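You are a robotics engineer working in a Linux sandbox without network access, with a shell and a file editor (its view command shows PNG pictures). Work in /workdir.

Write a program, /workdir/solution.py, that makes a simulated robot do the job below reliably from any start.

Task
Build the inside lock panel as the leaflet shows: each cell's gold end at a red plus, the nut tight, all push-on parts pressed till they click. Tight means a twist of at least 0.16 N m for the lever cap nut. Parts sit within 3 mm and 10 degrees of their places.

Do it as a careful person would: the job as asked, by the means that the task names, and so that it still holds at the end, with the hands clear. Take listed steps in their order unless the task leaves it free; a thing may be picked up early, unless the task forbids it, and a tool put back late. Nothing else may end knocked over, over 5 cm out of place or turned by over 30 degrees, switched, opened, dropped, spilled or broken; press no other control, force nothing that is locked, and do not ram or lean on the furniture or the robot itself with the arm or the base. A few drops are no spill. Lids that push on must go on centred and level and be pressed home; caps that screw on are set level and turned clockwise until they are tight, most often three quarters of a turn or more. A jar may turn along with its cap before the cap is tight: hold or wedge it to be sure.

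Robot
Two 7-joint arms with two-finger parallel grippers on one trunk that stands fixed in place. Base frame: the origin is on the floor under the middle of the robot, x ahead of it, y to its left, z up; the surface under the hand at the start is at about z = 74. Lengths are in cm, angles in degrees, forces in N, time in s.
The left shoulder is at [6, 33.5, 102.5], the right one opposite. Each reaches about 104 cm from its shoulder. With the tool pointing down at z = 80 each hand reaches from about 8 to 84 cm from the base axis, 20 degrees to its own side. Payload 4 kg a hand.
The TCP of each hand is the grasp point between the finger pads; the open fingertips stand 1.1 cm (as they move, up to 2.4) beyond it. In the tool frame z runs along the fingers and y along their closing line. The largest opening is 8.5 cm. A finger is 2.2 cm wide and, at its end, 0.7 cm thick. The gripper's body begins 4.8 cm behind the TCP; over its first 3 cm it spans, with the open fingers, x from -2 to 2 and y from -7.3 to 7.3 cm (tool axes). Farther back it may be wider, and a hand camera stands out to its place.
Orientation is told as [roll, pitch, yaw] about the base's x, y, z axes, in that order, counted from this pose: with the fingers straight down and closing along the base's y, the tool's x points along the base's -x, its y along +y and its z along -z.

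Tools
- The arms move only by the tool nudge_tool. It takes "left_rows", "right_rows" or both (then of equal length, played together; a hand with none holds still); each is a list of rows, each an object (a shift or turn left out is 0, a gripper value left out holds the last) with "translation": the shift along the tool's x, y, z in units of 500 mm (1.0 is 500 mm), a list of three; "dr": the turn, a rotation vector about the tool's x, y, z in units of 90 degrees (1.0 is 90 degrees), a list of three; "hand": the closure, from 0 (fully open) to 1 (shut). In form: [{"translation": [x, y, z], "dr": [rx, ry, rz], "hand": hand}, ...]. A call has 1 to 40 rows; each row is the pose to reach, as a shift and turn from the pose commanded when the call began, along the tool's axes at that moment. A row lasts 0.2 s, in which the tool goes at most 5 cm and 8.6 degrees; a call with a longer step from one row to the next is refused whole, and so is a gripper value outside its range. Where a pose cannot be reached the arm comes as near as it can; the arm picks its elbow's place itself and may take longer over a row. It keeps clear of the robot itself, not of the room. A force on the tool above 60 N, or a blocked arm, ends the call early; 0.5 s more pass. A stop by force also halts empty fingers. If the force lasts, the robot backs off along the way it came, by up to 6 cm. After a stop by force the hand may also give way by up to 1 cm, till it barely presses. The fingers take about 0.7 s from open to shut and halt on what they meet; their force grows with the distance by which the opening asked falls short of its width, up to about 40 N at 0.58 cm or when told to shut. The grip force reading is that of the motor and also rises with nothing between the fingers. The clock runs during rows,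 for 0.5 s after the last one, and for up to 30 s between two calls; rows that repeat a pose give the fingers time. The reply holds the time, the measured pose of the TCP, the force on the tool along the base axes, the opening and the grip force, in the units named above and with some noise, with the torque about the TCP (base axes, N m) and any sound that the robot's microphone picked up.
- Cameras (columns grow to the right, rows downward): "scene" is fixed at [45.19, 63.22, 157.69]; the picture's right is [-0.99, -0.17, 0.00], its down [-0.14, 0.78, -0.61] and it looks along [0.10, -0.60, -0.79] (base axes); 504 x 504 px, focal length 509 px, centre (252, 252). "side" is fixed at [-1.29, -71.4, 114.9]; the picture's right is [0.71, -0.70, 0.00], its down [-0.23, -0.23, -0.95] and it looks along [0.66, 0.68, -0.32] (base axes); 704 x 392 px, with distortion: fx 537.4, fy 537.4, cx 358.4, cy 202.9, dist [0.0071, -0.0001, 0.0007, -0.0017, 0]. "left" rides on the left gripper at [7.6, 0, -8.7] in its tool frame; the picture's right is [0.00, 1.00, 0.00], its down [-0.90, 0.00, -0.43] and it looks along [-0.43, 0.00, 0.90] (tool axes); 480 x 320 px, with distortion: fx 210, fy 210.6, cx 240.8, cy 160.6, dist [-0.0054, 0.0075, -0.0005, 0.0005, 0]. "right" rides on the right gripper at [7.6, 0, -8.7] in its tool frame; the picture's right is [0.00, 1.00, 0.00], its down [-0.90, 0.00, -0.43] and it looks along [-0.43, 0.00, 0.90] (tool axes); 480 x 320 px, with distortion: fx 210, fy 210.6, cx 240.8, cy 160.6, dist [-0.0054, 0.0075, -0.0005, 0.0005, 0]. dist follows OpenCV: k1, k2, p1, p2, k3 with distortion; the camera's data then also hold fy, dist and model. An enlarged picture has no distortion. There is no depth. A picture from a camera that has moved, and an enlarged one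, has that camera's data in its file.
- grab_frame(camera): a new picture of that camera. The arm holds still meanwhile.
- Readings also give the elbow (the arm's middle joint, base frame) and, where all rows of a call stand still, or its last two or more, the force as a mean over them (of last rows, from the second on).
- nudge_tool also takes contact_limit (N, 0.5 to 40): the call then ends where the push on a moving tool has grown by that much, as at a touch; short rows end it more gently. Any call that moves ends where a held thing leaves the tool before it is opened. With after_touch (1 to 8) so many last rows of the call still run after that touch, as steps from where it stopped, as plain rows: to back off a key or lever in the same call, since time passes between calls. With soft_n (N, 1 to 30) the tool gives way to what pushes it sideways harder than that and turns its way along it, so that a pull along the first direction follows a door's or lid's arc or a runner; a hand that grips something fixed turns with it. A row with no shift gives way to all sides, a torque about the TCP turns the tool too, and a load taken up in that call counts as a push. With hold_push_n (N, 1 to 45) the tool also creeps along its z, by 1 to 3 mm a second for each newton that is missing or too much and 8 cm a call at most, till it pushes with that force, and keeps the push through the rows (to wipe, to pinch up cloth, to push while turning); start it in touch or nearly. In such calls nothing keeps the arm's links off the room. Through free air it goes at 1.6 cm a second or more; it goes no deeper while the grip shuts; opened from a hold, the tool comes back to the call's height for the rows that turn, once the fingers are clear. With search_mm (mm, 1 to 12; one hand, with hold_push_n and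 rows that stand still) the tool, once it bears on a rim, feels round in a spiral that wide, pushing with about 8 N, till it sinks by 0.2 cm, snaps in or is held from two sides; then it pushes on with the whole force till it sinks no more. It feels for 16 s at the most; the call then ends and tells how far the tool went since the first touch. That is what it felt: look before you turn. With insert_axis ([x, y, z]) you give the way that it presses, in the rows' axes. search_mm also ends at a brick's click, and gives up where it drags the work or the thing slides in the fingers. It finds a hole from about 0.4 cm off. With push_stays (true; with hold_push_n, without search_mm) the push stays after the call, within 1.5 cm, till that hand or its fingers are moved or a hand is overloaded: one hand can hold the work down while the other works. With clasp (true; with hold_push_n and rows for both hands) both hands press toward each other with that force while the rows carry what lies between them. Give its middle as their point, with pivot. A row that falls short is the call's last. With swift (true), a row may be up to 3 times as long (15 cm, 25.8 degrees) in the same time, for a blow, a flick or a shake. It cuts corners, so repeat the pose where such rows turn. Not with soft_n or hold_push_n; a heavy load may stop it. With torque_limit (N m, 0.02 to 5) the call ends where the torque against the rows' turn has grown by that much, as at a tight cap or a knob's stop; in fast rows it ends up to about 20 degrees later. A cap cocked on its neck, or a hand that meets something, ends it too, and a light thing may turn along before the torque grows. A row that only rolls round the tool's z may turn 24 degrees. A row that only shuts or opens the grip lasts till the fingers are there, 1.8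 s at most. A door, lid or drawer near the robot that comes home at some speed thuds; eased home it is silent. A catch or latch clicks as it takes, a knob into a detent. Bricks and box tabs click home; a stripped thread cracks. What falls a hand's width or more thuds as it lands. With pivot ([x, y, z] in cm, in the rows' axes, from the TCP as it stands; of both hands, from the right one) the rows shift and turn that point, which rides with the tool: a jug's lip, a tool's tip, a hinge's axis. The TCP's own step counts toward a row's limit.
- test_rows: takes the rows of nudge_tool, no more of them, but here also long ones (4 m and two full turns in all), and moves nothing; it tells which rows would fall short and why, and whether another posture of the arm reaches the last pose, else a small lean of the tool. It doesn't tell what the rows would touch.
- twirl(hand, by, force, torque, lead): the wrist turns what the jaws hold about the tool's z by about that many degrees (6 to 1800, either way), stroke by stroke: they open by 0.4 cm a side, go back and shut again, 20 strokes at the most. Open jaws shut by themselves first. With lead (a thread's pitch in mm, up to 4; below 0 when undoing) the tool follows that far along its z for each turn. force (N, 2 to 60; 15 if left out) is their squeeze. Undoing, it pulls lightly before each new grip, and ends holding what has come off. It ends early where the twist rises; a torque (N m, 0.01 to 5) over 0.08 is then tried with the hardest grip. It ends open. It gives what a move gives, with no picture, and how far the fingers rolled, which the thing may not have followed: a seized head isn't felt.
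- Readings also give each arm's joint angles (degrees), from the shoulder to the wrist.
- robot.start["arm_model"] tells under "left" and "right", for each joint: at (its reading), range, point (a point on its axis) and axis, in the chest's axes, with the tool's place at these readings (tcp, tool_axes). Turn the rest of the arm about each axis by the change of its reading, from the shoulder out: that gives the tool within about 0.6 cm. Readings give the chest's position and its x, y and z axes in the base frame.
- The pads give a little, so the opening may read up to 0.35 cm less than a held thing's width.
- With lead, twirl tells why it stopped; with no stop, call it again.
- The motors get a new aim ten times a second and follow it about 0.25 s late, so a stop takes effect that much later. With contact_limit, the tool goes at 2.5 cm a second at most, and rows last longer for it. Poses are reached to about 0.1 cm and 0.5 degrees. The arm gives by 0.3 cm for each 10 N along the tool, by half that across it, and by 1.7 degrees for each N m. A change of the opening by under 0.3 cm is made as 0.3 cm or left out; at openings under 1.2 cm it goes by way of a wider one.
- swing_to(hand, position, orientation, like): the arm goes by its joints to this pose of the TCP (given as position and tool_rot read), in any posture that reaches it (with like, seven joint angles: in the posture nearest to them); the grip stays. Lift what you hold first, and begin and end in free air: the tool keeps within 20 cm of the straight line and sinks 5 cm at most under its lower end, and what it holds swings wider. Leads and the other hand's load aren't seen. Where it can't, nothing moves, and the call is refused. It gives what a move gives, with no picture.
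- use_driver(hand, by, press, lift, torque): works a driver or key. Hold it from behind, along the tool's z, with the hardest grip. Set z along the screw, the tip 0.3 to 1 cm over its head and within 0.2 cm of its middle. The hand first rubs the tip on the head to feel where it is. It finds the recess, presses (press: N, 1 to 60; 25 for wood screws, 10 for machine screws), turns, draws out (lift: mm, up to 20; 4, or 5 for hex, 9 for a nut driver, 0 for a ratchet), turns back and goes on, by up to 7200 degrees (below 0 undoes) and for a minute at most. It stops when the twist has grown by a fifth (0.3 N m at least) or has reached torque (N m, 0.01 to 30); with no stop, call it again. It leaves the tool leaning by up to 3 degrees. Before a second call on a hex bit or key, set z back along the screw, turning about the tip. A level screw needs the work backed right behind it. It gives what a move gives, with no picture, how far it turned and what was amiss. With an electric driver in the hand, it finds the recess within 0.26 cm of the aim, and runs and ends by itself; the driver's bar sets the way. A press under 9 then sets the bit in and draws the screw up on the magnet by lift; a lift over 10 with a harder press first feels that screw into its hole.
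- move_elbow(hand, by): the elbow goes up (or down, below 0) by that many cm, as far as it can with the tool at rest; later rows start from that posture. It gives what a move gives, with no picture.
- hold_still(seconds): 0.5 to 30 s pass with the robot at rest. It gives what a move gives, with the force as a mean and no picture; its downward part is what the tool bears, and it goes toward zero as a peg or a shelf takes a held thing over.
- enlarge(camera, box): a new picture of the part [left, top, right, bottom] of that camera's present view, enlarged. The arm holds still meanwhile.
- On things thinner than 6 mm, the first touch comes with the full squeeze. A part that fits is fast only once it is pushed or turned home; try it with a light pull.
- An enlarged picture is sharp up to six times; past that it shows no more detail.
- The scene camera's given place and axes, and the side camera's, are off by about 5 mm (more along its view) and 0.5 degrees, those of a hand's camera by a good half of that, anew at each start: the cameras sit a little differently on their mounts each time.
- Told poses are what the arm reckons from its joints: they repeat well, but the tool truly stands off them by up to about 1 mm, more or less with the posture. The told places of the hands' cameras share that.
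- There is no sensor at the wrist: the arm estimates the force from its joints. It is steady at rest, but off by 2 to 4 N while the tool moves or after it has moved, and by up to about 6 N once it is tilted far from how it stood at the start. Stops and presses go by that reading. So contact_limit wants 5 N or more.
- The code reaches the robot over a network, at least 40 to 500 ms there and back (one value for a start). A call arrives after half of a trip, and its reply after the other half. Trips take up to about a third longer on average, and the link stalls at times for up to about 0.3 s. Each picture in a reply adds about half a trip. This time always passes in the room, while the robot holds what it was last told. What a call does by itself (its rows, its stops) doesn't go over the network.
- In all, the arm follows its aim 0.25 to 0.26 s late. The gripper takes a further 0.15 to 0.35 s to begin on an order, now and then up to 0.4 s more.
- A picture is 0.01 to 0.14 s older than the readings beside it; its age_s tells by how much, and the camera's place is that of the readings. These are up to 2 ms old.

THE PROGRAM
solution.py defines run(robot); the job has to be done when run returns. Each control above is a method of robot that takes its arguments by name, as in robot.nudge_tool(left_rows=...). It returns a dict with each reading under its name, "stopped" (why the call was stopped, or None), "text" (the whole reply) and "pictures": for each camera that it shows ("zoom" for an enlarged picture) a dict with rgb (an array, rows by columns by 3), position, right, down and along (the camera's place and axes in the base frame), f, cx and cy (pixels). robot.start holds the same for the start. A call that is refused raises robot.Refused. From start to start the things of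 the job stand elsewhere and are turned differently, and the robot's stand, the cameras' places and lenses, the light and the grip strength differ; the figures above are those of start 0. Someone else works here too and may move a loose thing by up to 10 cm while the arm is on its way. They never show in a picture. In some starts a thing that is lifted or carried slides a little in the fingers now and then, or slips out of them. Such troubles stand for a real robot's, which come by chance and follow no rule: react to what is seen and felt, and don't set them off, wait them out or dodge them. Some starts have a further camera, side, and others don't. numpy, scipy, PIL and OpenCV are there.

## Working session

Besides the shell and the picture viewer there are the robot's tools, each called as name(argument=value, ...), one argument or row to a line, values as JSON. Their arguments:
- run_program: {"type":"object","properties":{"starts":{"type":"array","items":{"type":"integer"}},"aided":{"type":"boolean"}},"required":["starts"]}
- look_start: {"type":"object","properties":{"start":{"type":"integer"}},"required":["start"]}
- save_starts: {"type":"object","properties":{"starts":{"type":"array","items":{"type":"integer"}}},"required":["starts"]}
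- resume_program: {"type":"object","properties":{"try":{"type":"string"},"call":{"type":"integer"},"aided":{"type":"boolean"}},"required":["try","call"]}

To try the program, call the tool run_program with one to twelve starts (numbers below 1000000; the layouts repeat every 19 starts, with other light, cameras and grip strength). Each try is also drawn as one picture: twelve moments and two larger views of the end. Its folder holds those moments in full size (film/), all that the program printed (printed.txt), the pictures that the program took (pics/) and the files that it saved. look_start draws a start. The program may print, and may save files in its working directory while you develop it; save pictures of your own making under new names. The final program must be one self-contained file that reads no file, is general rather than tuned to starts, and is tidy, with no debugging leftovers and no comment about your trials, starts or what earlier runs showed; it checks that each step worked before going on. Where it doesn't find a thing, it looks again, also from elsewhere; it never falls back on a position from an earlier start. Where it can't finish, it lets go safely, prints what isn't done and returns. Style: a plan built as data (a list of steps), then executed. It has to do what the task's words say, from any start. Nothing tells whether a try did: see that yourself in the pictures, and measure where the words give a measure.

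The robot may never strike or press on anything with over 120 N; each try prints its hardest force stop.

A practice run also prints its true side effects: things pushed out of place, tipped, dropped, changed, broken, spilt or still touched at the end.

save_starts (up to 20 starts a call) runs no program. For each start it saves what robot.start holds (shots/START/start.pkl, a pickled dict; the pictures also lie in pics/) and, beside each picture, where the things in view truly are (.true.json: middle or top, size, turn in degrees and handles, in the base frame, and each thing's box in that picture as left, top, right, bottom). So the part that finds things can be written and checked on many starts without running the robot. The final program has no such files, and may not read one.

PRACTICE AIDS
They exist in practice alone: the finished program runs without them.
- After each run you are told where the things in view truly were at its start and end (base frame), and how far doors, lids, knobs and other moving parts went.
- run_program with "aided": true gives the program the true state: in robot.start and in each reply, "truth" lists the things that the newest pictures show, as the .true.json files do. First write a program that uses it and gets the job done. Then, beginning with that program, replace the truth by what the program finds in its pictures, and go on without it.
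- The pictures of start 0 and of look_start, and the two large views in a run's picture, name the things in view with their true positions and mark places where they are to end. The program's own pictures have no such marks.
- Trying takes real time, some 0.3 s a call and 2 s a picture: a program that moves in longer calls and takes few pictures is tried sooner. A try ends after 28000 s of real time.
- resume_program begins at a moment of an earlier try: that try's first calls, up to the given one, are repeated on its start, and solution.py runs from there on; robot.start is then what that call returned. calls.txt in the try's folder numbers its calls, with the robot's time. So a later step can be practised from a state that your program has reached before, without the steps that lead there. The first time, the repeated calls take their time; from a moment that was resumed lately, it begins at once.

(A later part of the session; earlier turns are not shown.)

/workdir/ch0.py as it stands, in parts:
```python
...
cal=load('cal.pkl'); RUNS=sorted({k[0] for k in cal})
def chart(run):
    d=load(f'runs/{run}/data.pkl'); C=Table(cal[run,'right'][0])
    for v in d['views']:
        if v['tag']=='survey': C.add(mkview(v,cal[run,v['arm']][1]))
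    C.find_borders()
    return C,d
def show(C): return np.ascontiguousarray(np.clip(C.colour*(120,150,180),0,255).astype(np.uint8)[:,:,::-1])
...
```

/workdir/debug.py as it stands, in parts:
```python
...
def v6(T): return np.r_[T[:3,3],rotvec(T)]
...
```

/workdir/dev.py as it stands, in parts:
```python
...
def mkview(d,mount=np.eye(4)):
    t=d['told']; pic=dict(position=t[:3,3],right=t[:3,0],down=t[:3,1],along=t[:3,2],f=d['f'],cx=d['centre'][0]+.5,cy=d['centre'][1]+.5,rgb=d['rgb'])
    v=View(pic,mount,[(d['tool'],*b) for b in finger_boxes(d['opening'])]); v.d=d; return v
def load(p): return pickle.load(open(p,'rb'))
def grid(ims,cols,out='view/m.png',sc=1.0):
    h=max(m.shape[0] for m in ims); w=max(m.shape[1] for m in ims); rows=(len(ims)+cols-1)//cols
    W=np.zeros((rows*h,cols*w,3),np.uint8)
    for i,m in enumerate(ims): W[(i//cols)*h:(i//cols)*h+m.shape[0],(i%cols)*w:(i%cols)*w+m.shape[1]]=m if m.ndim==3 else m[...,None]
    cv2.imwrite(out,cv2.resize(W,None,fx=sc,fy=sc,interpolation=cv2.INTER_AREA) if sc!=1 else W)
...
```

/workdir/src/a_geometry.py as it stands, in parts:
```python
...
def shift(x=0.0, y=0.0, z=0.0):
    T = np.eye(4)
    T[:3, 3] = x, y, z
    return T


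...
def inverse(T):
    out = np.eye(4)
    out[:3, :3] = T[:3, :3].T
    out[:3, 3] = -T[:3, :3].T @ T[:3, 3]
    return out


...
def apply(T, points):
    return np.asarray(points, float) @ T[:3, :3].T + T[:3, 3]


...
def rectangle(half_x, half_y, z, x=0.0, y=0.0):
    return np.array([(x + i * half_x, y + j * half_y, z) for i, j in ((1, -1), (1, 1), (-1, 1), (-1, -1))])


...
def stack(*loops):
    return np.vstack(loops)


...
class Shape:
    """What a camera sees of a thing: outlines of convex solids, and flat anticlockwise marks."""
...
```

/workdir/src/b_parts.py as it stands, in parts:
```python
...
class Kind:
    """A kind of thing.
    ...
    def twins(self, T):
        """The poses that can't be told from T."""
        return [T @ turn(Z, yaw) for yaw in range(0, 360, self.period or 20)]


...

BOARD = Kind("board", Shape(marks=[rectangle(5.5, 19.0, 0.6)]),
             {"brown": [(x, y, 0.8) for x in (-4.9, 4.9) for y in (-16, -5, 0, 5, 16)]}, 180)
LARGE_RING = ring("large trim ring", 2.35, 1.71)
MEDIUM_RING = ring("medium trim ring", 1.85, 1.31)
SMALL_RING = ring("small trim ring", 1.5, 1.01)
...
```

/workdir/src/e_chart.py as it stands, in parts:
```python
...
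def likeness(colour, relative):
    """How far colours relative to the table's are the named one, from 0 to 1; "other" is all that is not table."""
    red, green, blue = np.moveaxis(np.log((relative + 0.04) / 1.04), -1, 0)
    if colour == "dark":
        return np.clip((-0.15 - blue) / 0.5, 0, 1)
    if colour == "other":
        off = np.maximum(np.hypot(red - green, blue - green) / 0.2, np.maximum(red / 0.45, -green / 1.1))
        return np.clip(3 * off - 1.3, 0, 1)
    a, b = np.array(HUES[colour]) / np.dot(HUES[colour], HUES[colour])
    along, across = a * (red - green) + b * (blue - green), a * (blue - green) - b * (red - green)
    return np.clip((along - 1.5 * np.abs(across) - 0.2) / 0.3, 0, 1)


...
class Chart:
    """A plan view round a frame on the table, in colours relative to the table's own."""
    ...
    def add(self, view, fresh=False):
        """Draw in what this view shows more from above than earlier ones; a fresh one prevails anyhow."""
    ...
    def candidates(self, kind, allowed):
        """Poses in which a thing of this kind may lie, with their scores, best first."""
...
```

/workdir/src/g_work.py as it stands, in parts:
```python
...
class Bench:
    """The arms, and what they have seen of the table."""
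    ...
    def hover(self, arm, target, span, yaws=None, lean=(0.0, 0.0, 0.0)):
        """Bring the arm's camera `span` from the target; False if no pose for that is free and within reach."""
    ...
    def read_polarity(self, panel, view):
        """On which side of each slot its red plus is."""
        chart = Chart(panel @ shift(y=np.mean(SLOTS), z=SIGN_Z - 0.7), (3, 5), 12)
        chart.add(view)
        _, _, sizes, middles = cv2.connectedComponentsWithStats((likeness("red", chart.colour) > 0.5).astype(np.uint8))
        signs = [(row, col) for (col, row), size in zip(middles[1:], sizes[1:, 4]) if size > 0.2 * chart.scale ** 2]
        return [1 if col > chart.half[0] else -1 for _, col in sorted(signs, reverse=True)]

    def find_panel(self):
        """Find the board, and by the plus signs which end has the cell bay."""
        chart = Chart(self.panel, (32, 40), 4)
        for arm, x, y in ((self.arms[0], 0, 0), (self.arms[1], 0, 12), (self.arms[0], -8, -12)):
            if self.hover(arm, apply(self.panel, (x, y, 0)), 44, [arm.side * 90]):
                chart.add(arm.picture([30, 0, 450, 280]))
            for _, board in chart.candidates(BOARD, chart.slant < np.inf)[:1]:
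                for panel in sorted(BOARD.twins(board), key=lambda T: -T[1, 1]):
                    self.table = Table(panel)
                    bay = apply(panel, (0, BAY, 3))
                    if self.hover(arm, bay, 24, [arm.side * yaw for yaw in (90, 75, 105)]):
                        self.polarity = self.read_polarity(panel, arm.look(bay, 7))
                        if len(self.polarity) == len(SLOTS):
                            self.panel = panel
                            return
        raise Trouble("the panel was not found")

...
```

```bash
        if share < kind.sure:
            return None
        across = turn(Z, heading(T[:3, 0]) + 90)[:3, 0]
        asides = [shift(*step) @ arm.pose for step in (9 * across, -9 * across, 8 * X, -8 * X, 8 * Y, -8 * Y)]
        aside = next((P for P in asides if arm.ease(P) > 0 and self.table.clears(hand_points(arm.opening), [P])), None)
        if aside is None or arm.move(aside):
            return T
        T, share = triangulate(kind, T, [first, arm.look(apply(T, kind.shape.middle), margin)])
        return T if share > 0.8 * kind.sure else None

    def find(self, kind):
        """The pose of a loose part of this kind."""
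        for search_ in range(3):
            allowed = self.table.open.copy()
            for _ in range(4):
                for _, T in self.table.candidates(kind, allowed)[:1]:
                    spot = np.array([*apply(T, kind.shape.middle)[:2], self.table.level])
                    T = self.examine(kind, spot)
                    if T is not None:
                        return T
                    allowed &= ~self.table.near(spot, 1.5)
                    self.look_round(spot)
            for arm in self.arms * (search_ < 2):
                self.survey(arm)
        raise Trouble(f"the {kind.name} was not found")


# ---------------------------------------------------------------- handling parts

class Builder(Bench):
    def __init__(self, robot):
        super().__init__(robot)
        self.fitted = []

    def confirm(self, arm, kind, T):
        """The pose of the part under the hand, which must still be there."""
        T, share = measure(kind, T, arm.look(apply(T, kind.shape.corners), 1.2))
        if share < 0.75 * kind.sure:
            raise Trouble(f"the {kind.name} is not where it was seen")
        return T

    def pick(self, arm, hold, kind, T):
        arm.grip(hold.opening)
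        self.travel(arm, shift(z=7) @ T @ hold.tool)
        T = self.confirm(arm, kind, T)
        arm.settle(shift(z=LOOSE_HEIGHT) @ T @ hold.tool)
        arm.move(T @ hold.tool, 0.4, contact_limit=7)
        T = self.confirm(arm, kind, T)
        if distance(arm.pose, T @ hold.tool) > 0.35:
            raise Trouble(f"the fingers did not get round the {kind.name}")
        arm.grip(0)
        if abs(arm.opening - hold.width) > 0.25:
            raise Trouble(f"the fingers did not close on the {kind.name}")
        seen, meant = inverse(arm.pose) @ T, inverse(hold.tool)
        x, _, z = apply(seen, kind.shape.middle) - apply(meant, kind.shape.middle)
        arm.load = Load(kind, hold, shift(x, 0, z) @ meant)
        self.table.erase(kind, T)
        arm.move(shift(z=3) @ arm.pose, 1.0)
        self.inspect(arm)

    def inspect(self, arm):
        """Measure how the part sits in the fingers."""
        load = arm.load
        kind, T = load.kind, arm.pose @ load.pose
        if abs(arm.opening - load.hold.width) > 0.3:
            raise Trouble(f"the {kind.name} has slipped from the fingers")
        view = arm.look(apply(T, kind.shape.corners), 0.8)
        pads = arm.pose @ shift(z=tip_length(arm.opening) - 0.4)
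        seeds = search(kind.shape, [T], view, 0.5, pads[:3, :2].T)
        T = refine(kind.shape, T, [view], (0.3, 0.3, 0.05, 0.5, 2, 3 if kind.period else 0), pads, seeds)
        if agreement(kind.shape, T, [view]) < 0.7 * kind.sure:
            raise Trouble(f"the {kind.name} has shifted in the fingers")
        load.pose = inverse(arm.pose) @ T

    def release(self, arm, room):
        arm.grip(arm.load.hold.width + room)
        arm.load = None

    def set_down(self, arm, T):
        """Put the part down in this pose on the table; gives the pose that it is left in."""
        self.travel(arm, shift(z=3) @ T @ inverse(arm.load.pose))
        self.inspect(arm)
        goal = T @ inverse(arm.load.pose)
        arm.settle(shift(z=0.8) @ goal)
        arm.move(shift(z=-0.05) @ goal, 0.12, contact_limit=6)
        self.release(arm, 1.1)
        arm.move(shift(z=5) @ arm.pose, 1.0)
        return T

    def align(self, arm, step):
        """The seat's pose by the marks round it, as the shell has some play on its board."""
        shape = panel_shape(self.polarity)
        shape.marks.append(BAY_LEDGE)
        x, y, _ = step.seat[:3, 3]
        view = arm.look(apply(self.panel, rectangle(3, 7, 3.5, x, y)), 0.5)
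        view.blockers += [(self.panel @ done.seat, *done.bulk) for done in self.fitted]
        view.blockers.append((arm.pose @ arm.load.pose, *step.bulk))
        return refine(shape, self.panel, [view], (0.15, 0.15, 0, 0, 0, 0.3), self.panel @ shift(x, y)) @ step.seat

    def insert(self, arm, step):
        """Lower the part onto its seat; gives the seat's pose."""
        seat = self.panel @ step.seat
        self.travel(arm, shift(z=step.clear + 2.5) @ seat @ inverse(arm.load.pose))
        for attempt in range(3):
            self.inspect(arm)
            seat = self.align(arm, step)
            goal = seat @ inverse(arm.load.pose)
            arm.move(shift(z=step.clear) @ goal, 0.8, contact_limit=8)
            if arm.pose[2, 3] - goal[2, 3] < step.clear + 0.3:
                arm.settle(shift(z=step.clear) @ goal)
                arm.move(shift(z=step.rides - 0.1) @ goal, 0.15, contact_limit=6)
            if arm.pose[2, 3] - goal[2, 3] > step.rides + 0.25:
                arm.push(10, search_mm=3)
            if arm.pose[2, 3] - goal[2, 3] < step.rides + 0.25:
                return seat
            arm.move(shift(z=step.clear + 2.5) @ goal, 0.8)
        raise Trouble(f"the {step.kind.name} does not go onto its seat")

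    def press(self, arm, step, seat):
        """Press the part home with the shut fingertips."""
        top = apply(seat, (0, 0, step.kind.shape.box[1][2]))
        home = tool_pose(top + tip_length(0) * Z, heading((arm.pose @ DOWN)[:3, 0]))
        arm.move(shift(z=step.rides + 1.2) @ home, 0.8)
        arm.grip(0)
        arm.settle(shift(z=step.rides + 0.8) @ home)
        heard = len(self.link.sounds)
        arm.move(shift(z=-0.4) @ home, 0.15, contact_limit=6)
        for force in (20, 32, 45):
            arm.push(force)
            height = arm.pose[2, 3] - home[2, 3]
            if len(self.link.sounds) > heard or (step.finish == "push" and height < 0.12):
                break
        arm.move(shift(z=4) @ arm.pose, 1.0)
        if abs(height) > 0.25 or (step.finish == "click" and len(self.link.sounds) == heard):
            raise Trouble(f"the {step.kind.name} did not go home")

    def screw(self, arm, step, seat):
        """Turn the nut on till it is tight."""
        nut = arm.load.pose
        arm.push(5)
        arm.load = None
        for _ in range(5):
            reply = self.link.call("twirl", hand=arm.name, by=1080, force=20, lead=1.0, torque=0.3)
            if reply["stopped"]:
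                break
        height = (inverse(seat) @ arm.pose @ nut)[2, 3]
        arm.move(shift(z=4) @ arm.pose, 1.0)
        if "torque asked" not in (reply["stopped"] or "") or abs(height) > 0.2:
            raise Trouble("the nut did not come tight")

    def fit(self, step):
        kind, failed = step.kind, []
        T = self.find(kind)
        for _ in range(6):
            arm, hold, T, stop = Route(self.table, self.arms, kind, T).first_leg(self.panel @ step.seat, failed)
            try:
                self.pick(arm, hold, kind, T)
            except Trouble as trouble:
                print(trouble)
                failed.append((arm, T @ hold.tool))
                arm.load = None
                arm.grip(hold.opening)
                arm.move(shift(z=6) @ arm.pose, 1.0)
                self.look_round(T[:3, 3])
                T = self.find(kind)
                continue
            if stop is None:
                break
            T = self.set_down(arm, stop)
        seat = self.insert(arm, step)
        if step.finish == "screw":
            self.screw(arm, step, seat)
        else:
            if step.finish == "lay":
                arm.push(8)
            self.release(arm, step.room)
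            if step.finish == "lay":
                arm.move(shift(z=5) @ arm.pose, 1.0)
            else:
                self.press(arm, step, seat)
        self.fitted.append(step)

    def withdraw(self):
        for arm in self.arms:
            self.cross(arm, arm.rest)
E
cat > src/h_plan.py <<'E'


# ---------------------------------------------------------------- the plan

@dataclass(eq=False)
class Step:
    """Fitting one part.

    seat: where it ends, in the panel's frame.
    clear: the height over the seat down to which it touches nothing.
    rides: the height over the seat at which it first comes to rest.
    finish: "lay" it on, "push" it home, press it till it gives a "click", or "screw" it tight.
    room: by how much the fingers may open there.
    """
    kind: Kind
    seat: np.ndarray
    clear: float
    rides: float
    finish: str
    room: float = 1.0

    @property
    def bulk(self):
        low, high = self.kind.shape.box
        return low - (0.15, 0.15, 0.8), high + 0.15


def make_plan(polarity):
    """The leaflet's steps in their order."""
    cells = [Step(CELL, shift(0, y, 2.58) @ turn(Z, 90 - 90 * side), 1.7, 0.95, "push", 0.4) for y, side in zip(SLOTS, polarity)]
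    return [
        Step(MODULE, shift(0, SOCKET, 1.2), 1.6, 0.3, "click", 0.6),
        *cells,
        Step(COVER, shift(0, BAY, 3.2), 1.3, 0.15, "click"),
        Step(LARGE_RING, shift(0, SPINDLE, 3.5), 1.6, 0.0, "lay"),
        Step(MEDIUM_RING, shift(0, BLADE, 3.5), 1.8, 0.0, "lay"),
        Step(SMALL_RING, shift(0, PIN, 3.5), 1.8, 0.0, "lay"),
        Step(LENS, shift(0, LAMP, 3.5), 1.1, 0.1, "click"),
        Step(BUTTON, shift(0, PIN, 4.3), 1.2, 0.1, "click"),
        Step(TURN_PIECE, shift(0, BLADE, 4.3), 1.2, 0.15, "click"),
        Step(LEVER, shift(0, SPINDLE, 4.3), 4.2, 0.05, "lay"),
        Step(NUT, shift(0, SPINDLE, 6.7), 1.9, 0.62, "screw"),
    ]


def run(robot):
    builder = Builder(robot)
    builder.prepare()
    for step in make_plan(builder.polarity):
        builder.fit(step)
        print(f"fitted the {step.kind.name}")
    builder.withdraw()
E
cat > debug.py <<'E'


# ================= development wrapper (not part of the final program)
import pickle, time, traceback
np.set_printoptions(precision=2, suppress=True, linewidth=200)
def v6(T): return np.r_[T[:3,3],rotvec(T)]
class D:
    f=None; link=None; views=[]; depth=0; b=None; tag=''; truth={}
def log(*a):
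    if D.f is None: D.f=open('log.txt','w')
    print(f"{D.link.readings.get('time_s',0) if D.link else 0:7.1f}",'  '*D.depth+' '.join(str(x) for x in a),file=D.f,flush=True)
_call=Link.call
def call(self,control,**a):
    D.link=self; self.n=getattr(self,'n',0)+1
    try: r=_call(self,control,**a)
    except Trouble as t: log('REFUSED',control,t); raise
    extra=[l.split(': the force on the tool changed')[0][:260] for l in r['text'].splitlines() if not l.startswith(('time_s','left_','right_','chest','stops so far')) and 'joints allow' not in l]
    opts={k:v for k,v in a.items() if not k.endswith('_rows') and k not in('like','position','orientation','hand','camera','box')}
    name=a.get('hand') or ('left' if 'left_rows' in a else 'right')
    if control in('nudge_tool','twirl','swing_to') and (extra or opts):
        p=np.array(r[name+'_position'])
        if D.b: p=p+[x for x in D.b.arms if x.name==name][0].offset-D.b.panel[:3,3]-Z*tip_length(r[name+'_grip_width'])
        log(f'#{self.n}',control[:5],name[0],opts,'tip',p,'F',r[name+'_force'],'w',r[name+'_grip_width'],extra or '')
    for t in r.get('truth',[]): D.truth[t['name'] if t['name']!='battery cell' else (t['name'],*np.round(t['centre']))]=t
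    return r
Link.call=call
_picture=Arm.picture
def picture(self,box):
    v=_picture(self,box)
    v.rec=dict(tag=D.tag,n=self.link.n,arm=self.name,told=v.told,f=v.f,centre=v.centre,rgb=v.rgb.astype(np.uint8),tool=self.pose,opening=self.opening,mount=self.mount,truth=self.link.readings.get('truth'))
    D.views.append(v.rec); D.view=v; return v
Arm.picture=picture
def wrapm(cls,name,after=None,before=None):
    f=getattr(cls,name)
    def g(self,*a,**k):
        old=D.tag; D.tag=name; t=time.process_time()
        if isinstance(self,Bench): D.b=self
        pre=before(self,*a) if before else None
        D.depth+=1
        try: r=f(self,*a,**k)
        except Trouble as e: D.depth-=1; log(name,'TROUBLE',e); D.tag=old; raise
        D.depth-=1; D.tag=old
        if after: after(self,r,pre,*a)
        return r
    setattr(cls,name,g)
def rel(T): return (inverse(D.b.panel)@T)
def note(kind,T,view=None):
    view=view or D.view; view.rec.update(kind=kind.name,P=T); return round(agreement(kind.shape,T,[view]),2)
_recognise,_triangulate=recognise,triangulate
def recognise(kind,view,spot,*a):
    T,s=_recognise(kind,view,spot,*a); note(kind,T,view); log('recognise',kind.name,f'#{view.rec["n"]}',v6(rel(T)),round(s,2)); return T,s
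def triangulate(kind,T,views):
    T,s=_triangulate(kind,T,views); note(kind,T,views[1]); log('triangulate',v6(rel(T)),round(s,2)); return T,s
_measure=measure
def measure(kind,T,view,*a,**k):
    P,s=_measure(kind,T,view,*a,**k)
    if D.tag=='confirm': note(kind,P,view); log('confirm',f'#{view.rec["n"]}',(P-T)[:3,3],round(s,2))
    return P,s
_refine=refine
def refine(shape,T,views,spread,frame=None,seeds=None):
    P=_refine(shape,T,views,spread,frame,seeds)
    if D.tag=='inspect':
        kind=[a.load.kind for a in D.b.arms if a.load][0]; free=_refine(shape,P,views,(.3,.3,.5,.5,4,spread[5]),frame)
        log('inspect',f'#{views[0].rec["n"]}',v6(inverse(frame)@P@inverse(T)@frame),'free',v6(inverse(frame)@free@inverse(T)@frame)[[0,2,4]],'ag',note(kind,P,views[0]),'y',round(apply(inverse(frame)@P,shape.middle)[1],2))
    if D.tag=='align':
        log('align',f'#{views[0].rec["n"]}',v6(inverse(frame)@P@inverse(T)@frame)[[0,1,5]],'n',len(confirmed(shape,P,views)),'ag',round(agreement(shape,P,views),2)); views[0].rec.update(panel=P,blockers=views[0].blockers)
    return P
wrapm(Bench,'find_panel',lambda s,r,p:log('panel',v6(s.panel),s.polarity))
wrapm(Bench,'calibrate',lambda s,r,p,a:log('calibrated',a.name,v6(r),v6(a.mount)))
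for n in('survey','look_round','examine'): wrapm(Bench,n)
wrapm(Bench,'find',before=lambda s,k,*a:log('FIND',k.name,f'#{s.link.n}'))
wrapm(Route,'first_leg',lambda s,r,p,*a:log('route',r[0].name,'w',r[1].width,'fits',r[1].fits,'tilt',round(angle((r[2]@r[1].tool)[:3,2],-Z)),'cost',round(s.cost(r[0],r[1],r[2]),2),'stop',None if r[3] is None else v6(rel(r[3])),'cpu',round(time.process_time()-p,1)),lambda *a:time.process_time())
wrapm(Builder,'pick',lambda s,r,p,a,*x:log('picked w',a.opening),lambda s,*a:log('PICK',f'#{s.link.n}'))
for n in('confirm','inspect','align'): wrapm(Builder,n)
for n in('set_down','insert','press','screw'): wrapm(Builder,n,before=lambda s,*a,n=n:log(n.upper(),f'#{s.link.n}'))
wrapm(Builder,'fit',lambda s,r,p,st:log('DONE',st.kind.name))
_run=run
def run(robot):
    try: _run(robot)
    except Exception: log(traceback.format_exc()); print(traceback.format_exc()[-300:])
    finally: pickle.dump(dict(views=D.views,panel=D.b.panel,polarity=D.b.polarity,chart=(np.minimum(D.b.table.colour,2)*120).astype(np.uint8)),open('data.pkl','wb')); log('cpu',time.process_time())
E
echo 'cd /workdir; cat src/[a-z]_*.py $1 > solution.py' > mk.sh; sh mk.sh debug.py
cat > /tmp/d.py <<'E'
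from ch0 import *
import types
t0=time.time()
for run in RUNS:
    d=load(f'runs/{run}/data.pkl'); pan=cal[run,'right'][0]
    v=[v for v in d['views'] if v['tag']=='first'][0]; ch=Chart(shift(54,0,74),(32,40),4); ch.add(mkview(v)); c=ch.candidates(BOARD,ch.slant<np.inf)
    B=max(BOARD.twins(c[0][1]),key=lambda T:T[1,1]); v=[v for v in d['views'] if v['tag']=='calib'][0]
    print(run,[round(s,2) for s,_ in c[:3]],v6(inverse(pan)@B)[[0,1,5]],Bench.read_polarity(None,B,mkview(v)))
    C,_=chart(run); link=types.SimpleNamespace(robot=types.SimpleNamespace(start=d['start'])); arms=[Arm(link,'right'),Arm(link,'left')]
    out=[]
    for st in make_plan([-1,1,-1,1])[:1]+make_plan([-1,1,-1,1])[4:]:
        for P in [truth_pose(t) for t in d['truth'] if NAMES.get(t['name']) is st.kind]:
            P=shift(z=pan[2,3]-74)@P; legs=[]; t=time.time()
            for i in range(5):
                R=Route(C,arms,st.kind,P)
                try: a,h,T,stop=R.first_leg(pan@st.seat,[])
                except Trouble: legs.append('NONE'); break
                legs.append(f"{a.name[0]}{angle((T@h.tool)[:3,2],-Z):.0f}:{R.cost(a,h,T):.1f}"); C.erase(st.kind,P)
                if stop is None: break
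                P=stop
            out.append(st.kind.name.split()[-1]+' '+'>'.join(legs)+(f' ({time.time()-t:.0f}s)' if time.time()-t>3 else ''))
    print('    ','; '.join(out))
a=arms[0]; T=tool_pose((50,-10,85),130,(20,10,0)); print(v6(inverse(T)@next(a.arc(T,T))),a.upper,a.fore,a.hand,len(hand_points(3)))
E
./py /tmp/d.py
```

```text
006_start13 [0.74, 0.66, 0.64] [ 0.13 -0.11 -0.19] [-1, 1, -1, 1]
     module r0:0.1>l55:1.4>r0:0.1 (7s); cell r0:0.2; cell r0:7.2; cell r0:0.0; cell r0:0.1; cover r0:1.9; ring l15:0.3>r0:0.0; ring l0:0.0; ring l0:0.0; lens r0:0.1>l0:0.0; button l0:0.0; piece r15:0.3>l0:0.0; lever l0:0.2; nut l15:0.8>r0:0.0
007_start0 [0.44, 0.37, 0.36] [-0.14 -0.26 -0.08] [-1, 1, -1, 1]
     module r15:0.9>l55:1.5>r0:0.1 (7s); cell r0:0.1; cell r0:0.2; cell r0:0.2>r0:0.0; cell r0:1.4; cover r0:0.1; ring l0:0.1; ring l0:0.0; ring l15:0.3>l0:0.0; lens r0:0.0>l0:0.0; button l0:0.0; piece l0:0.1; lever l0:0.2; nut l0:0.0
007_start1 [0.71, 0.59, 0.55] [ 0.01  0.53 -0.05] [-1, 1, -1, 1]
     module r15:0.3>l55:1.3>r0:0.1 (7s); cell r0:0.5; cell r0:0.2; cell r0:3.5; cell r0:0.4; cover r0:0.1; ring l0:0.0; ring l0:0.0; ring r0:0.5; lens r0:0.0; button r0:0.0; piece l0:0.0; lever l0:0.0; nut l15:0.5>l0:0.0
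007_start11 [0.71, 0.58, 0.57] [ 0.1   0.16 -0.11] [-1, 1, -1, 1]
     module r0:0.1>r55:1.5>r0:0.0 (7s); cell r0:0.3; cell r15:0.3>r0:0.1; cell r0:0.6; cell r0:0.0; cover r15:10.6>r0:0.0; ring l0:0.0; ring l0:0.5; ring l0:0.0; lens l0:0.0; button r0:0.0; piece l0:0.0; lever l0:0.2; nut l0:0.3
007_start16 [0.76, 0.66, 0.63] [-0.02  0.41 -0.01] [-1, 1, -1, 1]
     module r35:0.9>l0:0.0 (4s); cell l0:0.2; cell r0:0.2; cell r0:1.7; cell r0:0.0; cover r0:0.1; ring l0:0.0; ring l0:0.1; ring r0:0.0; lens l0:0.0; button r0:0.0; piece l0:0.3; lever l0:0.2; nut r0:0.0
007_start18 [0.49, 0.44, 0.43] [ 0.45 -0.4  -0.06] [-1, 1, -1, 1]
     module l0:0.1>l35:0.8>l0:0.0 (7s); cell l0:0.4; cell r15:6.1>r0:0.0; cell r15:0.8>r0:0.0; cell r15:0.7>l0:0.0; cover r0:0.1; ring l0:0.8; ring l15:0.3>r0:0.0; ring l0:0.1; lens l0:0.0; button l0:0.0; piece r0:0.0; lever l15:3.3>r0:0.0; nut r0:0.3
007_start2 [0.72, 0.63, 0.61] [-0.13 -0.31  0.19] [-1, 1, -1, 1]
     module l0:0.0>l35:0.8>r0:0.1 (7s); cell r0:0.5; cell r0:1.5; cell r0:5.3>r0:0.0; cell r0:0.0>r0:0.1; cover r0:0.1; ring l0:0.0; ring l0:0.0; ring l0:0.0; lens l0:0.0; button r0:0.4; piece r0:3.5; lever r0:0.9; nut l15:0.3>r0:0.0
007_start3 [0.45, 0.44, 0.42] [-0.09 -7.72 -0.04] [-1]
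     module r15:1.4>l35:0.7>l0:0.0 (7s); cell r0:0.0; cell l0:0.2; cell r0:2.8; cell r0:3.7; cover r0:0.1; ring l0:0.0; ring l0:0.1; ring l0:0.0; lens l0:0.0; button l0:0.0; piece l0:0.1; lever l0:0.8; nut l0:0.1
007_start4 [0.76, 0.64, 0.61] [-0.04  0.17  0.03] [-1, 1, -1, 1]
     module r15:0.4>r55:1.6>r0:0.0 (7s); cell r0:0.2; cell r0:2.9; cell r15:0.3>r0:0.0; cell r0:7.2; cover r0:0.1; ring l0:0.2; ring r0:0.0; ring r0:0.0; lens r0:0.0; button r0:0.0; piece r0:0.0>l0:0.0; lever l0:2.3; nut l0:0.1
007_start6 [0.54, 0.45, 0.42] [-0.05 -0.18 -0.04] [-1, 1, -1, 1]
     module l55:1.4>r0:0.1 (3s); cell r0:0.2; cell r0:7.2; cell r0:7.4; cell r0:0.1; cover r0:0.6; ring l0:0.0; ring l0:0.0; ring l0:0.0; lens l0:1.8; button l0:0.1; piece l15:2.3>l0:0.0; lever l0:0.4; nut l0:0.0
007_start8 [0.42, 0.39, 0.38] [ 0.23 -0.17 -0.03] [-1, 1, -1, 1]
     module r55:1.8>r0:0.0 (4s); cell r0:0.2; cell l0:4.3; cell r0:0.2; cell r0:1.1; cover r0:0.1; ring l0:0.0; ring l0:1.5; ring r0:0.0; lens l15:0.3>l0:0.0; button r0:3.9; piece l0:0.1; lever l0:0.1; nut l0:0.1
007_start9 [0.37, 0.37, 0.33] [ 0.24  0.04 -0.01] [-1, 1, -1, 1]
     module r35:0.7>r0:0.0 (3s); cell l15:2.1>l0:0.1; cell l0:0.3; cell l0:0.0; cell r15:2.6>r0:0.0; cover r0:0.1; ring l0:0.0; ring l15:0.8>r0:0.0; ring l0:0.0; lens l0:0.1; button r0:0.0; piece l0:0.0; lever l0:0.2; nut l0:0.5
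[-0.  0.  0. -0. -0. -0.] 42.07913259562274 31.44218344835485 30.95000807754337 748
```

```bash
cd /workdir; python - <<'E'
p='src/b_parts.py'; s=open(p).read()
a=s.index('BOARD = Kind('); b=s.index('LARGE_RING =')
s=s[:a]+'''BOARD = Kind("board", Shape(marks=[rectangle(5.5, 19.0, 0.6)]),
             {"brown": [(x, y, 0.8) for x in (-4.9, 4.9) for y in (-17, -14, -4, 0, 4, 14, 17)],
              "other": rectangle(4.5, 18.3, 0.8), "table": stack(rectangle(4.5, 21.5, 0), rectangle(0, 23, 0))}, 180)
'''+s[b:]
open(p,'w').write(s)
p='src/e_chart.py'; s=open(p).read()
s=s.replace('''    if colour == "other":
''','''    if colour == "table":
        return 1 - likeness("other", relative)
    if colour == "other":
''')
open(p,'w').write(s)
E
cat > /tmp/d.py <<'E'
from ch0 import *
ims=[]
for run in RUNS:
    d=load(f'runs/{run}/data.pkl'); pan=cal[run,'right'][0]
    v=[v for v in d['views'] if v['tag']=='first'][0]; ch=Chart(shift(54,0,74),(32,40),4); ch.add(mkview(v)); c=ch.candidates(BOARD,ch.slant<np.inf)
    B=max(BOARD.twins(c[0][1]),key=lambda T:T[1,1]); v=[v for v in d['views'] if v['tag']=='calib'][0]
    print(run,[round(s,2) for s,_ in c[:5]],v6(inverse(pan)@B)[[0,1,5]],Bench.read_polarity(None,B,mkview(v))); ims.append(show(ch))
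grid(ims,6,sc=0.9)
E
./py /tmp/d.py
```

```text
006_start13 [0.83, 0.47, 0.4, 0.27, 0.24] [ 0.13  0.14 -0.19] [-1, 1, -1, 1]
007_start0 [0.25, 0.24, 0.22, 0.16, 0.13] [ 0.11 -0.01 -0.08] [-1, 1, -1, 1]
007_start1 [0.83, 0.36, 0.35, 0.23, 0.2] [ 0.01  0.28 -0.05] [-1, 1, -1, 1]
007_start11 [0.84, 0.36, 0.35, 0.25, 0.23] [ 0.1   0.16 -0.11] [-1, 1, -1, 1]
007_start16 [0.92, 0.43, 0.42, 0.26, 0.25] [-0.02  0.41 -0.01] [-1, 1, -1, 1]
007_start18 [0.29, 0.29, 0.24, 0.18, 0.15] [ 0.46  0.6  -0.06] [-1, 1, -1, 1]
007_start2 [0.86, 0.41, 0.37, 0.25, 0.25] [-0.13 -0.31  0.19] [-1, 1, -1, 1]
007_start3 [0.29, 0.28, 0.24, 0.21, 0.19] [-0.34 -7.72 -1.62] [-1]
007_start4 [0.91, 0.41, 0.39, 0.25, 0.25] [-0.04  0.17  0.03] [-1, 1, -1, 1]
007_start6 [0.31, 0.3, 0.28, 0.22, 0.17] [-0.05 -0.18 -0.04] [-1, 1, -1, 1]
007_start8 [0.25, 0.24, 0.22, 0.22, 0.21] [ 0.23 -0.17 -0.03] [-1, 1, -1, 1]
007_start9 [0.23, 0.22, 0.19, 0.18, 0.15] [  0.24 -12.71  -0.01] []
```

View /workdir/view/m.png

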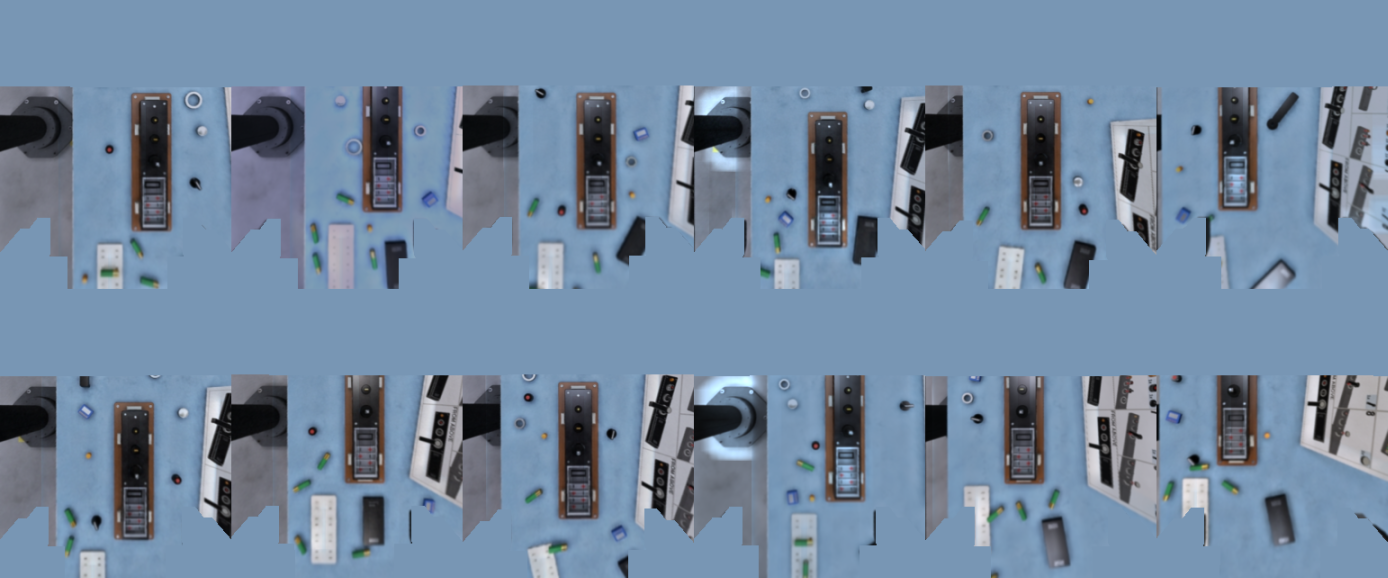

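```bash
cd /workdir; python - <<'E'
p='src/g_work.py'; s=open(p).read()
s=s.replace('''        for arm, x, y in ((self.arms[0], 0, 0), (self.arms[1], 0, 12), (self.arms[0], -8, -12)):
            if self.hover(arm, apply(self.panel, (x, y, 0)), 44, [arm.side * 90]):
                chart.add(arm.picture([30, 0, 450, 280]))
''','''        for arm in self.arms:
            for y in (-18, 2):
                if self.hover(arm, apply(self.panel, (0, arm.side * y, 0)), 44, [arm.side * 90]):
                    chart.add(arm.picture([30, 0, 450, 280]))
''')
open(p,'w').write(s)
E
sh mk.sh debug.py
```

```text
(no output)
```

run_program(
  starts=[0],
  aided=true,
)

```text
start 0: the program ran to its end; ended at 288 s after 139 calls; force stops 0; side effects: none; picture: runs/017_start0/film.png
truly, at the start (base frame, cm): large trim ring middle [56.0, -0.9, 74.4], turned 81.0 degrees; medium trim ring middle [49.5, 18.9, 74.4], turned 29.0 degrees; small trim ring middle [74.5, 3.6, 74.4], turned -90.0 degrees; paddle lever middle [72.3, 30.4, 75.2], turned 141.0 degrees; battery cell middle [53.7, -15.4, 74.7], turned -114.0 degrees; battery cell middle [45.1, -24.8, 74.7], turned 12.0 degrees; battery cell middle [45.8, -33.1, 74.7], turned -165.0 degrees; battery cell middle [61.5, -31.8, 74.7], turned 9.0 degrees; lever cap nut middle [52.3, 11.9, 74.7], turned 144.0 degrees; turn piece middle [58.3, 24.2, 75.0], turned -163.0 degrees; privacy button middle [61.2, 37.1, 74.8], turned 13.0 degrees; lamp lens middle [60.5, -23.4, 74.6], turned 117.0 degrees; radio module middle [77.2, -15.5, 74.5], turned 127.0 degrees; cell bay cover middle [68.0, -33.7, 74.6], turned 93.0 degrees; cell rest middle [52.5, -32.0, 74.5], turned -90.0 degrees; inside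 panel shell middle [64.0, 0.0, 78.1], turned -90.0 degrees
truly, at the end (base frame, cm): large trim ring middle [56.0, -0.9, 74.4], turned 81.0 degrees; medium trim ring middle [49.5, 18.9, 74.4], turned 29.0 degrees; small trim ring middle [74.5, 3.6, 74.4], turned -90.0 degrees; paddle lever middle [72.3, 30.4, 75.2], turned 141.0 degrees; battery cell middle [53.7, -15.4, 74.7], turned -114.0 degrees; battery cell middle [45.1, -24.8, 74.7], turned 12.0 degrees; battery cell middle [45.8, -33.1, 74.7], turned -165.0 degrees; battery cell middle [61.5, -31.8, 74.7], turned 9.0 degrees; lever cap nut middle [52.3, 11.9, 74.7], turned 144.0 degrees; turn piece middle [58.3, 24.2, 75.0], turned -163.0 degrees; privacy button middle [61.2, 37.1, 74.8], turned 13.0 degrees; lamp lens middle [60.5, -23.4, 74.6], turned 117.0 degrees; radio module middle [64.0, -5.9, 76.7], turned -89.0 degrees; cell bay cover middle [68.0, -33.7, 74.6], turned 93.0 degrees; inside panel shell middle [64.0, -0.1, 78.1], turned -90.0 degrees; cell rest middle [52.5, -32.0, 74.5], turned -90.0 degrees
.press(arm, step, seat)
    ~~~~~~~~~~^^^^^^^^^^^^^^^^^
  File "solution.py", line 1308, in g
    try: r=f(self,*a,**k)
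           ~^^^^^^^^^^^^^
  File "solution.py", line 1166, in press
    raise Trouble(f"the {step.kind.name} did not go home")
<run_path>.Trouble: the radio module did not go home
```

```bash
cd /workdir; cut -c1-200 runs/017_start0/log.txt | head -70
```

```text
   15.8 panel [63.75  0.   74.    0.    0.    0.  ] [-1, 1, -1, 1]
   35.4 calibrated right [63.9   0.01 73.9   0.01  0.01 -0.02] [-0.05  0.15  0.19 -0.01  0.13 -0.03]
   87.4 calibrated left [64.12 -0.02 74.03  0.07  0.01 -0.03] [ 0.12 -0.22 -0.44 -0.29 -0.23  0.02]
  113.3   FIND radio module #58
  123.5       recognise radio module #61 [  12.4   -14.37    0.51  -35.56  105.93 -105.96] 0.92
  126.3       triangulate [  12.42  -14.37    0.51  -35.62  105.88 -105.91] 0.92
  126.3   route right w 2.8 fits False tilt 15 cost 0.35 stop [-13.41  -6.55   0.5  -52.38 -90.74  90.76] cpu 3.2
  126.3   PICK #63
  135.9     #66 nudge r {'contact_limit': 12} tip [ 12.81 -15.85   7.45] F [3.0, -0.1, 0.9] w 3.91 
  135.9       confirm #67 [0.01 0.02 0.  ] 0.94
  141.8     #71 nudge r {'contact_limit': 7} tip [ 12.83 -15.86   0.55] F [2.6, -0.5, 2.5] w 3.91 
  141.8       confirm #72 [-0.02  0.01  0.  ] 0.91
  144.9       inspect #75 [ 0.01 -0.07  0.    0.03 -0.03  0.17] free [ 0.01  0.   -0.03] ag 0.85 y -0.07
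  144.9   picked w 2.81
  144.9   SET_DOWN #75
  157.6     #78 nudge r {'contact_limit': 12} tip [-15.08  -6.8    3.46] F [3.1, 1.5, 0.4] w 2.81 
  157.6       inspect #79 [ 0.06  0.12 -0.   -0.03 -0.21 -0.06] free [ 0.06 -0.   -0.21] ag 0.85 y 0.06
  163.3     #83 nudge r {'contact_limit': 6} tip [-14.87  -6.75   0.45] F [1.7, 0.5, 0.8] w 2.81 
  166.6   route left w 3.4 fits False tilt 55 cost 1.55 stop [-14.88   4.74  -0.    -0.01  -0.01   0.02] cpu 3.2
  166.6   PICK #85
  196.0       confirm #89 [-0.03 -0.09  0.  ] 0.94
  202.0     #93 nudge l {'contact_limit': 7} tip [-16.24  -8.23   0.28] F [1.0, 0.3, -0.2] w 4.53 
  202.0       confirm #94 [0.   0.01 0.  ] 0.88
  205.2       inspect #97 [ 0.02  0.09  0.06  0.1  -0.63 -0.41] free [ 0.    0.09 -0.76] ag 0.85 y 0.1
  205.2   picked w 3.4
  205.2   SET_DOWN #97
  219.1     #100 nudge l {'contact_limit': 12} tip [-14.79   2.81   3.93] F [1.4, -1.3, 0.4] w 3.4 
  219.1       inspect #101 [-0.07 -0.2  -0.04  0.02 -0.62  0.08] free [-0.05 -0.06 -0.54] ag 0.91 y -0.11
  222.7     #103 nudge l {'contact_limit': 6} tip [-14.98   2.71   0.89] F [4.1, -3.9, 0.0] w 3.4 
  225.9   route right w 1.0 fits True tilt 0 cost 0.07 stop None cpu 0.0
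  225.9   PICK #105
  240.2       confirm #109 [ 0.07 -0.11  0.  ] 0.94
  246.0     #113 nudge r {'contact_limit': 7} tip [-14.84   4.61   1.67] F [2.2, 1.7, 0.8] w 2.07 
  246.0       confirm #114 [0.03 0.01 0.  ] 0.91
  249.0       inspect #117 [-0.07 -0.06  0.02  0.33 -0.99  1.36] free [-0.08  0.09 -4.09] ag 0.84 y -0.06
  249.0   picked w 0.99
  249.0   INSERT #117
  255.1     #120 nudge r {'contact_limit': 12} tip [-0.08 -5.83  7.03] F [2.5, 0.4, 2.3] w 0.99 
  255.1       inspect #121 [ 0.   -0.01 -0.01 -0.12 -1.41 -0.06] free [ 0.06  0.04 -5.31] ag 0.83 y -0.07
  255.1       align #122 [ 0.02  0.01 -0.06] n 229 ag 0.98
  257.3     #123 nudge r {'contact_limit': 8} tip [-0.03 -5.82  4.52] F [2.2, -1.1, 3.2] w 0.99 
  263.0     #127 nudge r {'contact_limit': 6} tip [-0.03 -5.81  3.47] F [2.3, -0.4, 3.4] w 0.99 ['stopped in row 10 (right hand)']
  270.8     #128 nudge r {'hold_push_n': 10, 'search_mm': 3} tip [-0.18 -5.94  3.  ] F [3.1, 1.2, 2.7] w 0.99 ['the right tool went since the first touch: [-0.15, -0.13, -0.45]', 'heard: snap', 'stopp
  272.0   PRESS #129
  280.9     #135 nudge r {'contact_limit': 6} tip [ 0.07 -5.76  4.23] F [2.2, 0.1, 1.3] w 0.0 ['stopped in row 11 (right hand)']
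  282.7     #136 nudge r {'hold_push_n': 20} tip [ 0.13 -5.7   4.17] F [-4.6, -4.4, 20.2] w 0.0 
  284.6     #137 nudge r {'hold_push_n': 32} tip [ 0.13 -5.7   4.16] F [-9.8, -7.0, 33.0] w 0.0 
  286.4     #138 nudge r {'hold_push_n': 45} tip [ 0.18 -5.59  4.1 ] F [-13.0, -8.7, 45.3] w 0.0 
  288.0   press TROUBLE the radio module did not go home
  288.0 fit TROUBLE the radio module did not go home
  288.0 Traceback (most recent call last):
  File "solution.py", line 1347, in run
    try: _run(robot)
         ~~~~^^^^^^^
  File "solution.py", line 1266, in run
    builder.fit(step)
    ~~~~~~~~~~~^^^^^^
  File "solution.py", line 1308, in g
    try: r=f(self,*a,**k)
           ~^^^^^^^^^^^^^
  File "solution.py", line 1211, in fit
    self.press(arm, step, seat)
    ~~~~~~~~~~^^^^^^^^^^^^^^^^^
  File "solution.py", line 1308, in g
    try: r=f(self,*a,**k)
           ~^^^^^^^^^^^^^
  File "solution.py", line 1166, in press
    raise Trouble(f"the {step.kind.name} did not go home")
<run_path>.Trouble: the radio module did not go home
```

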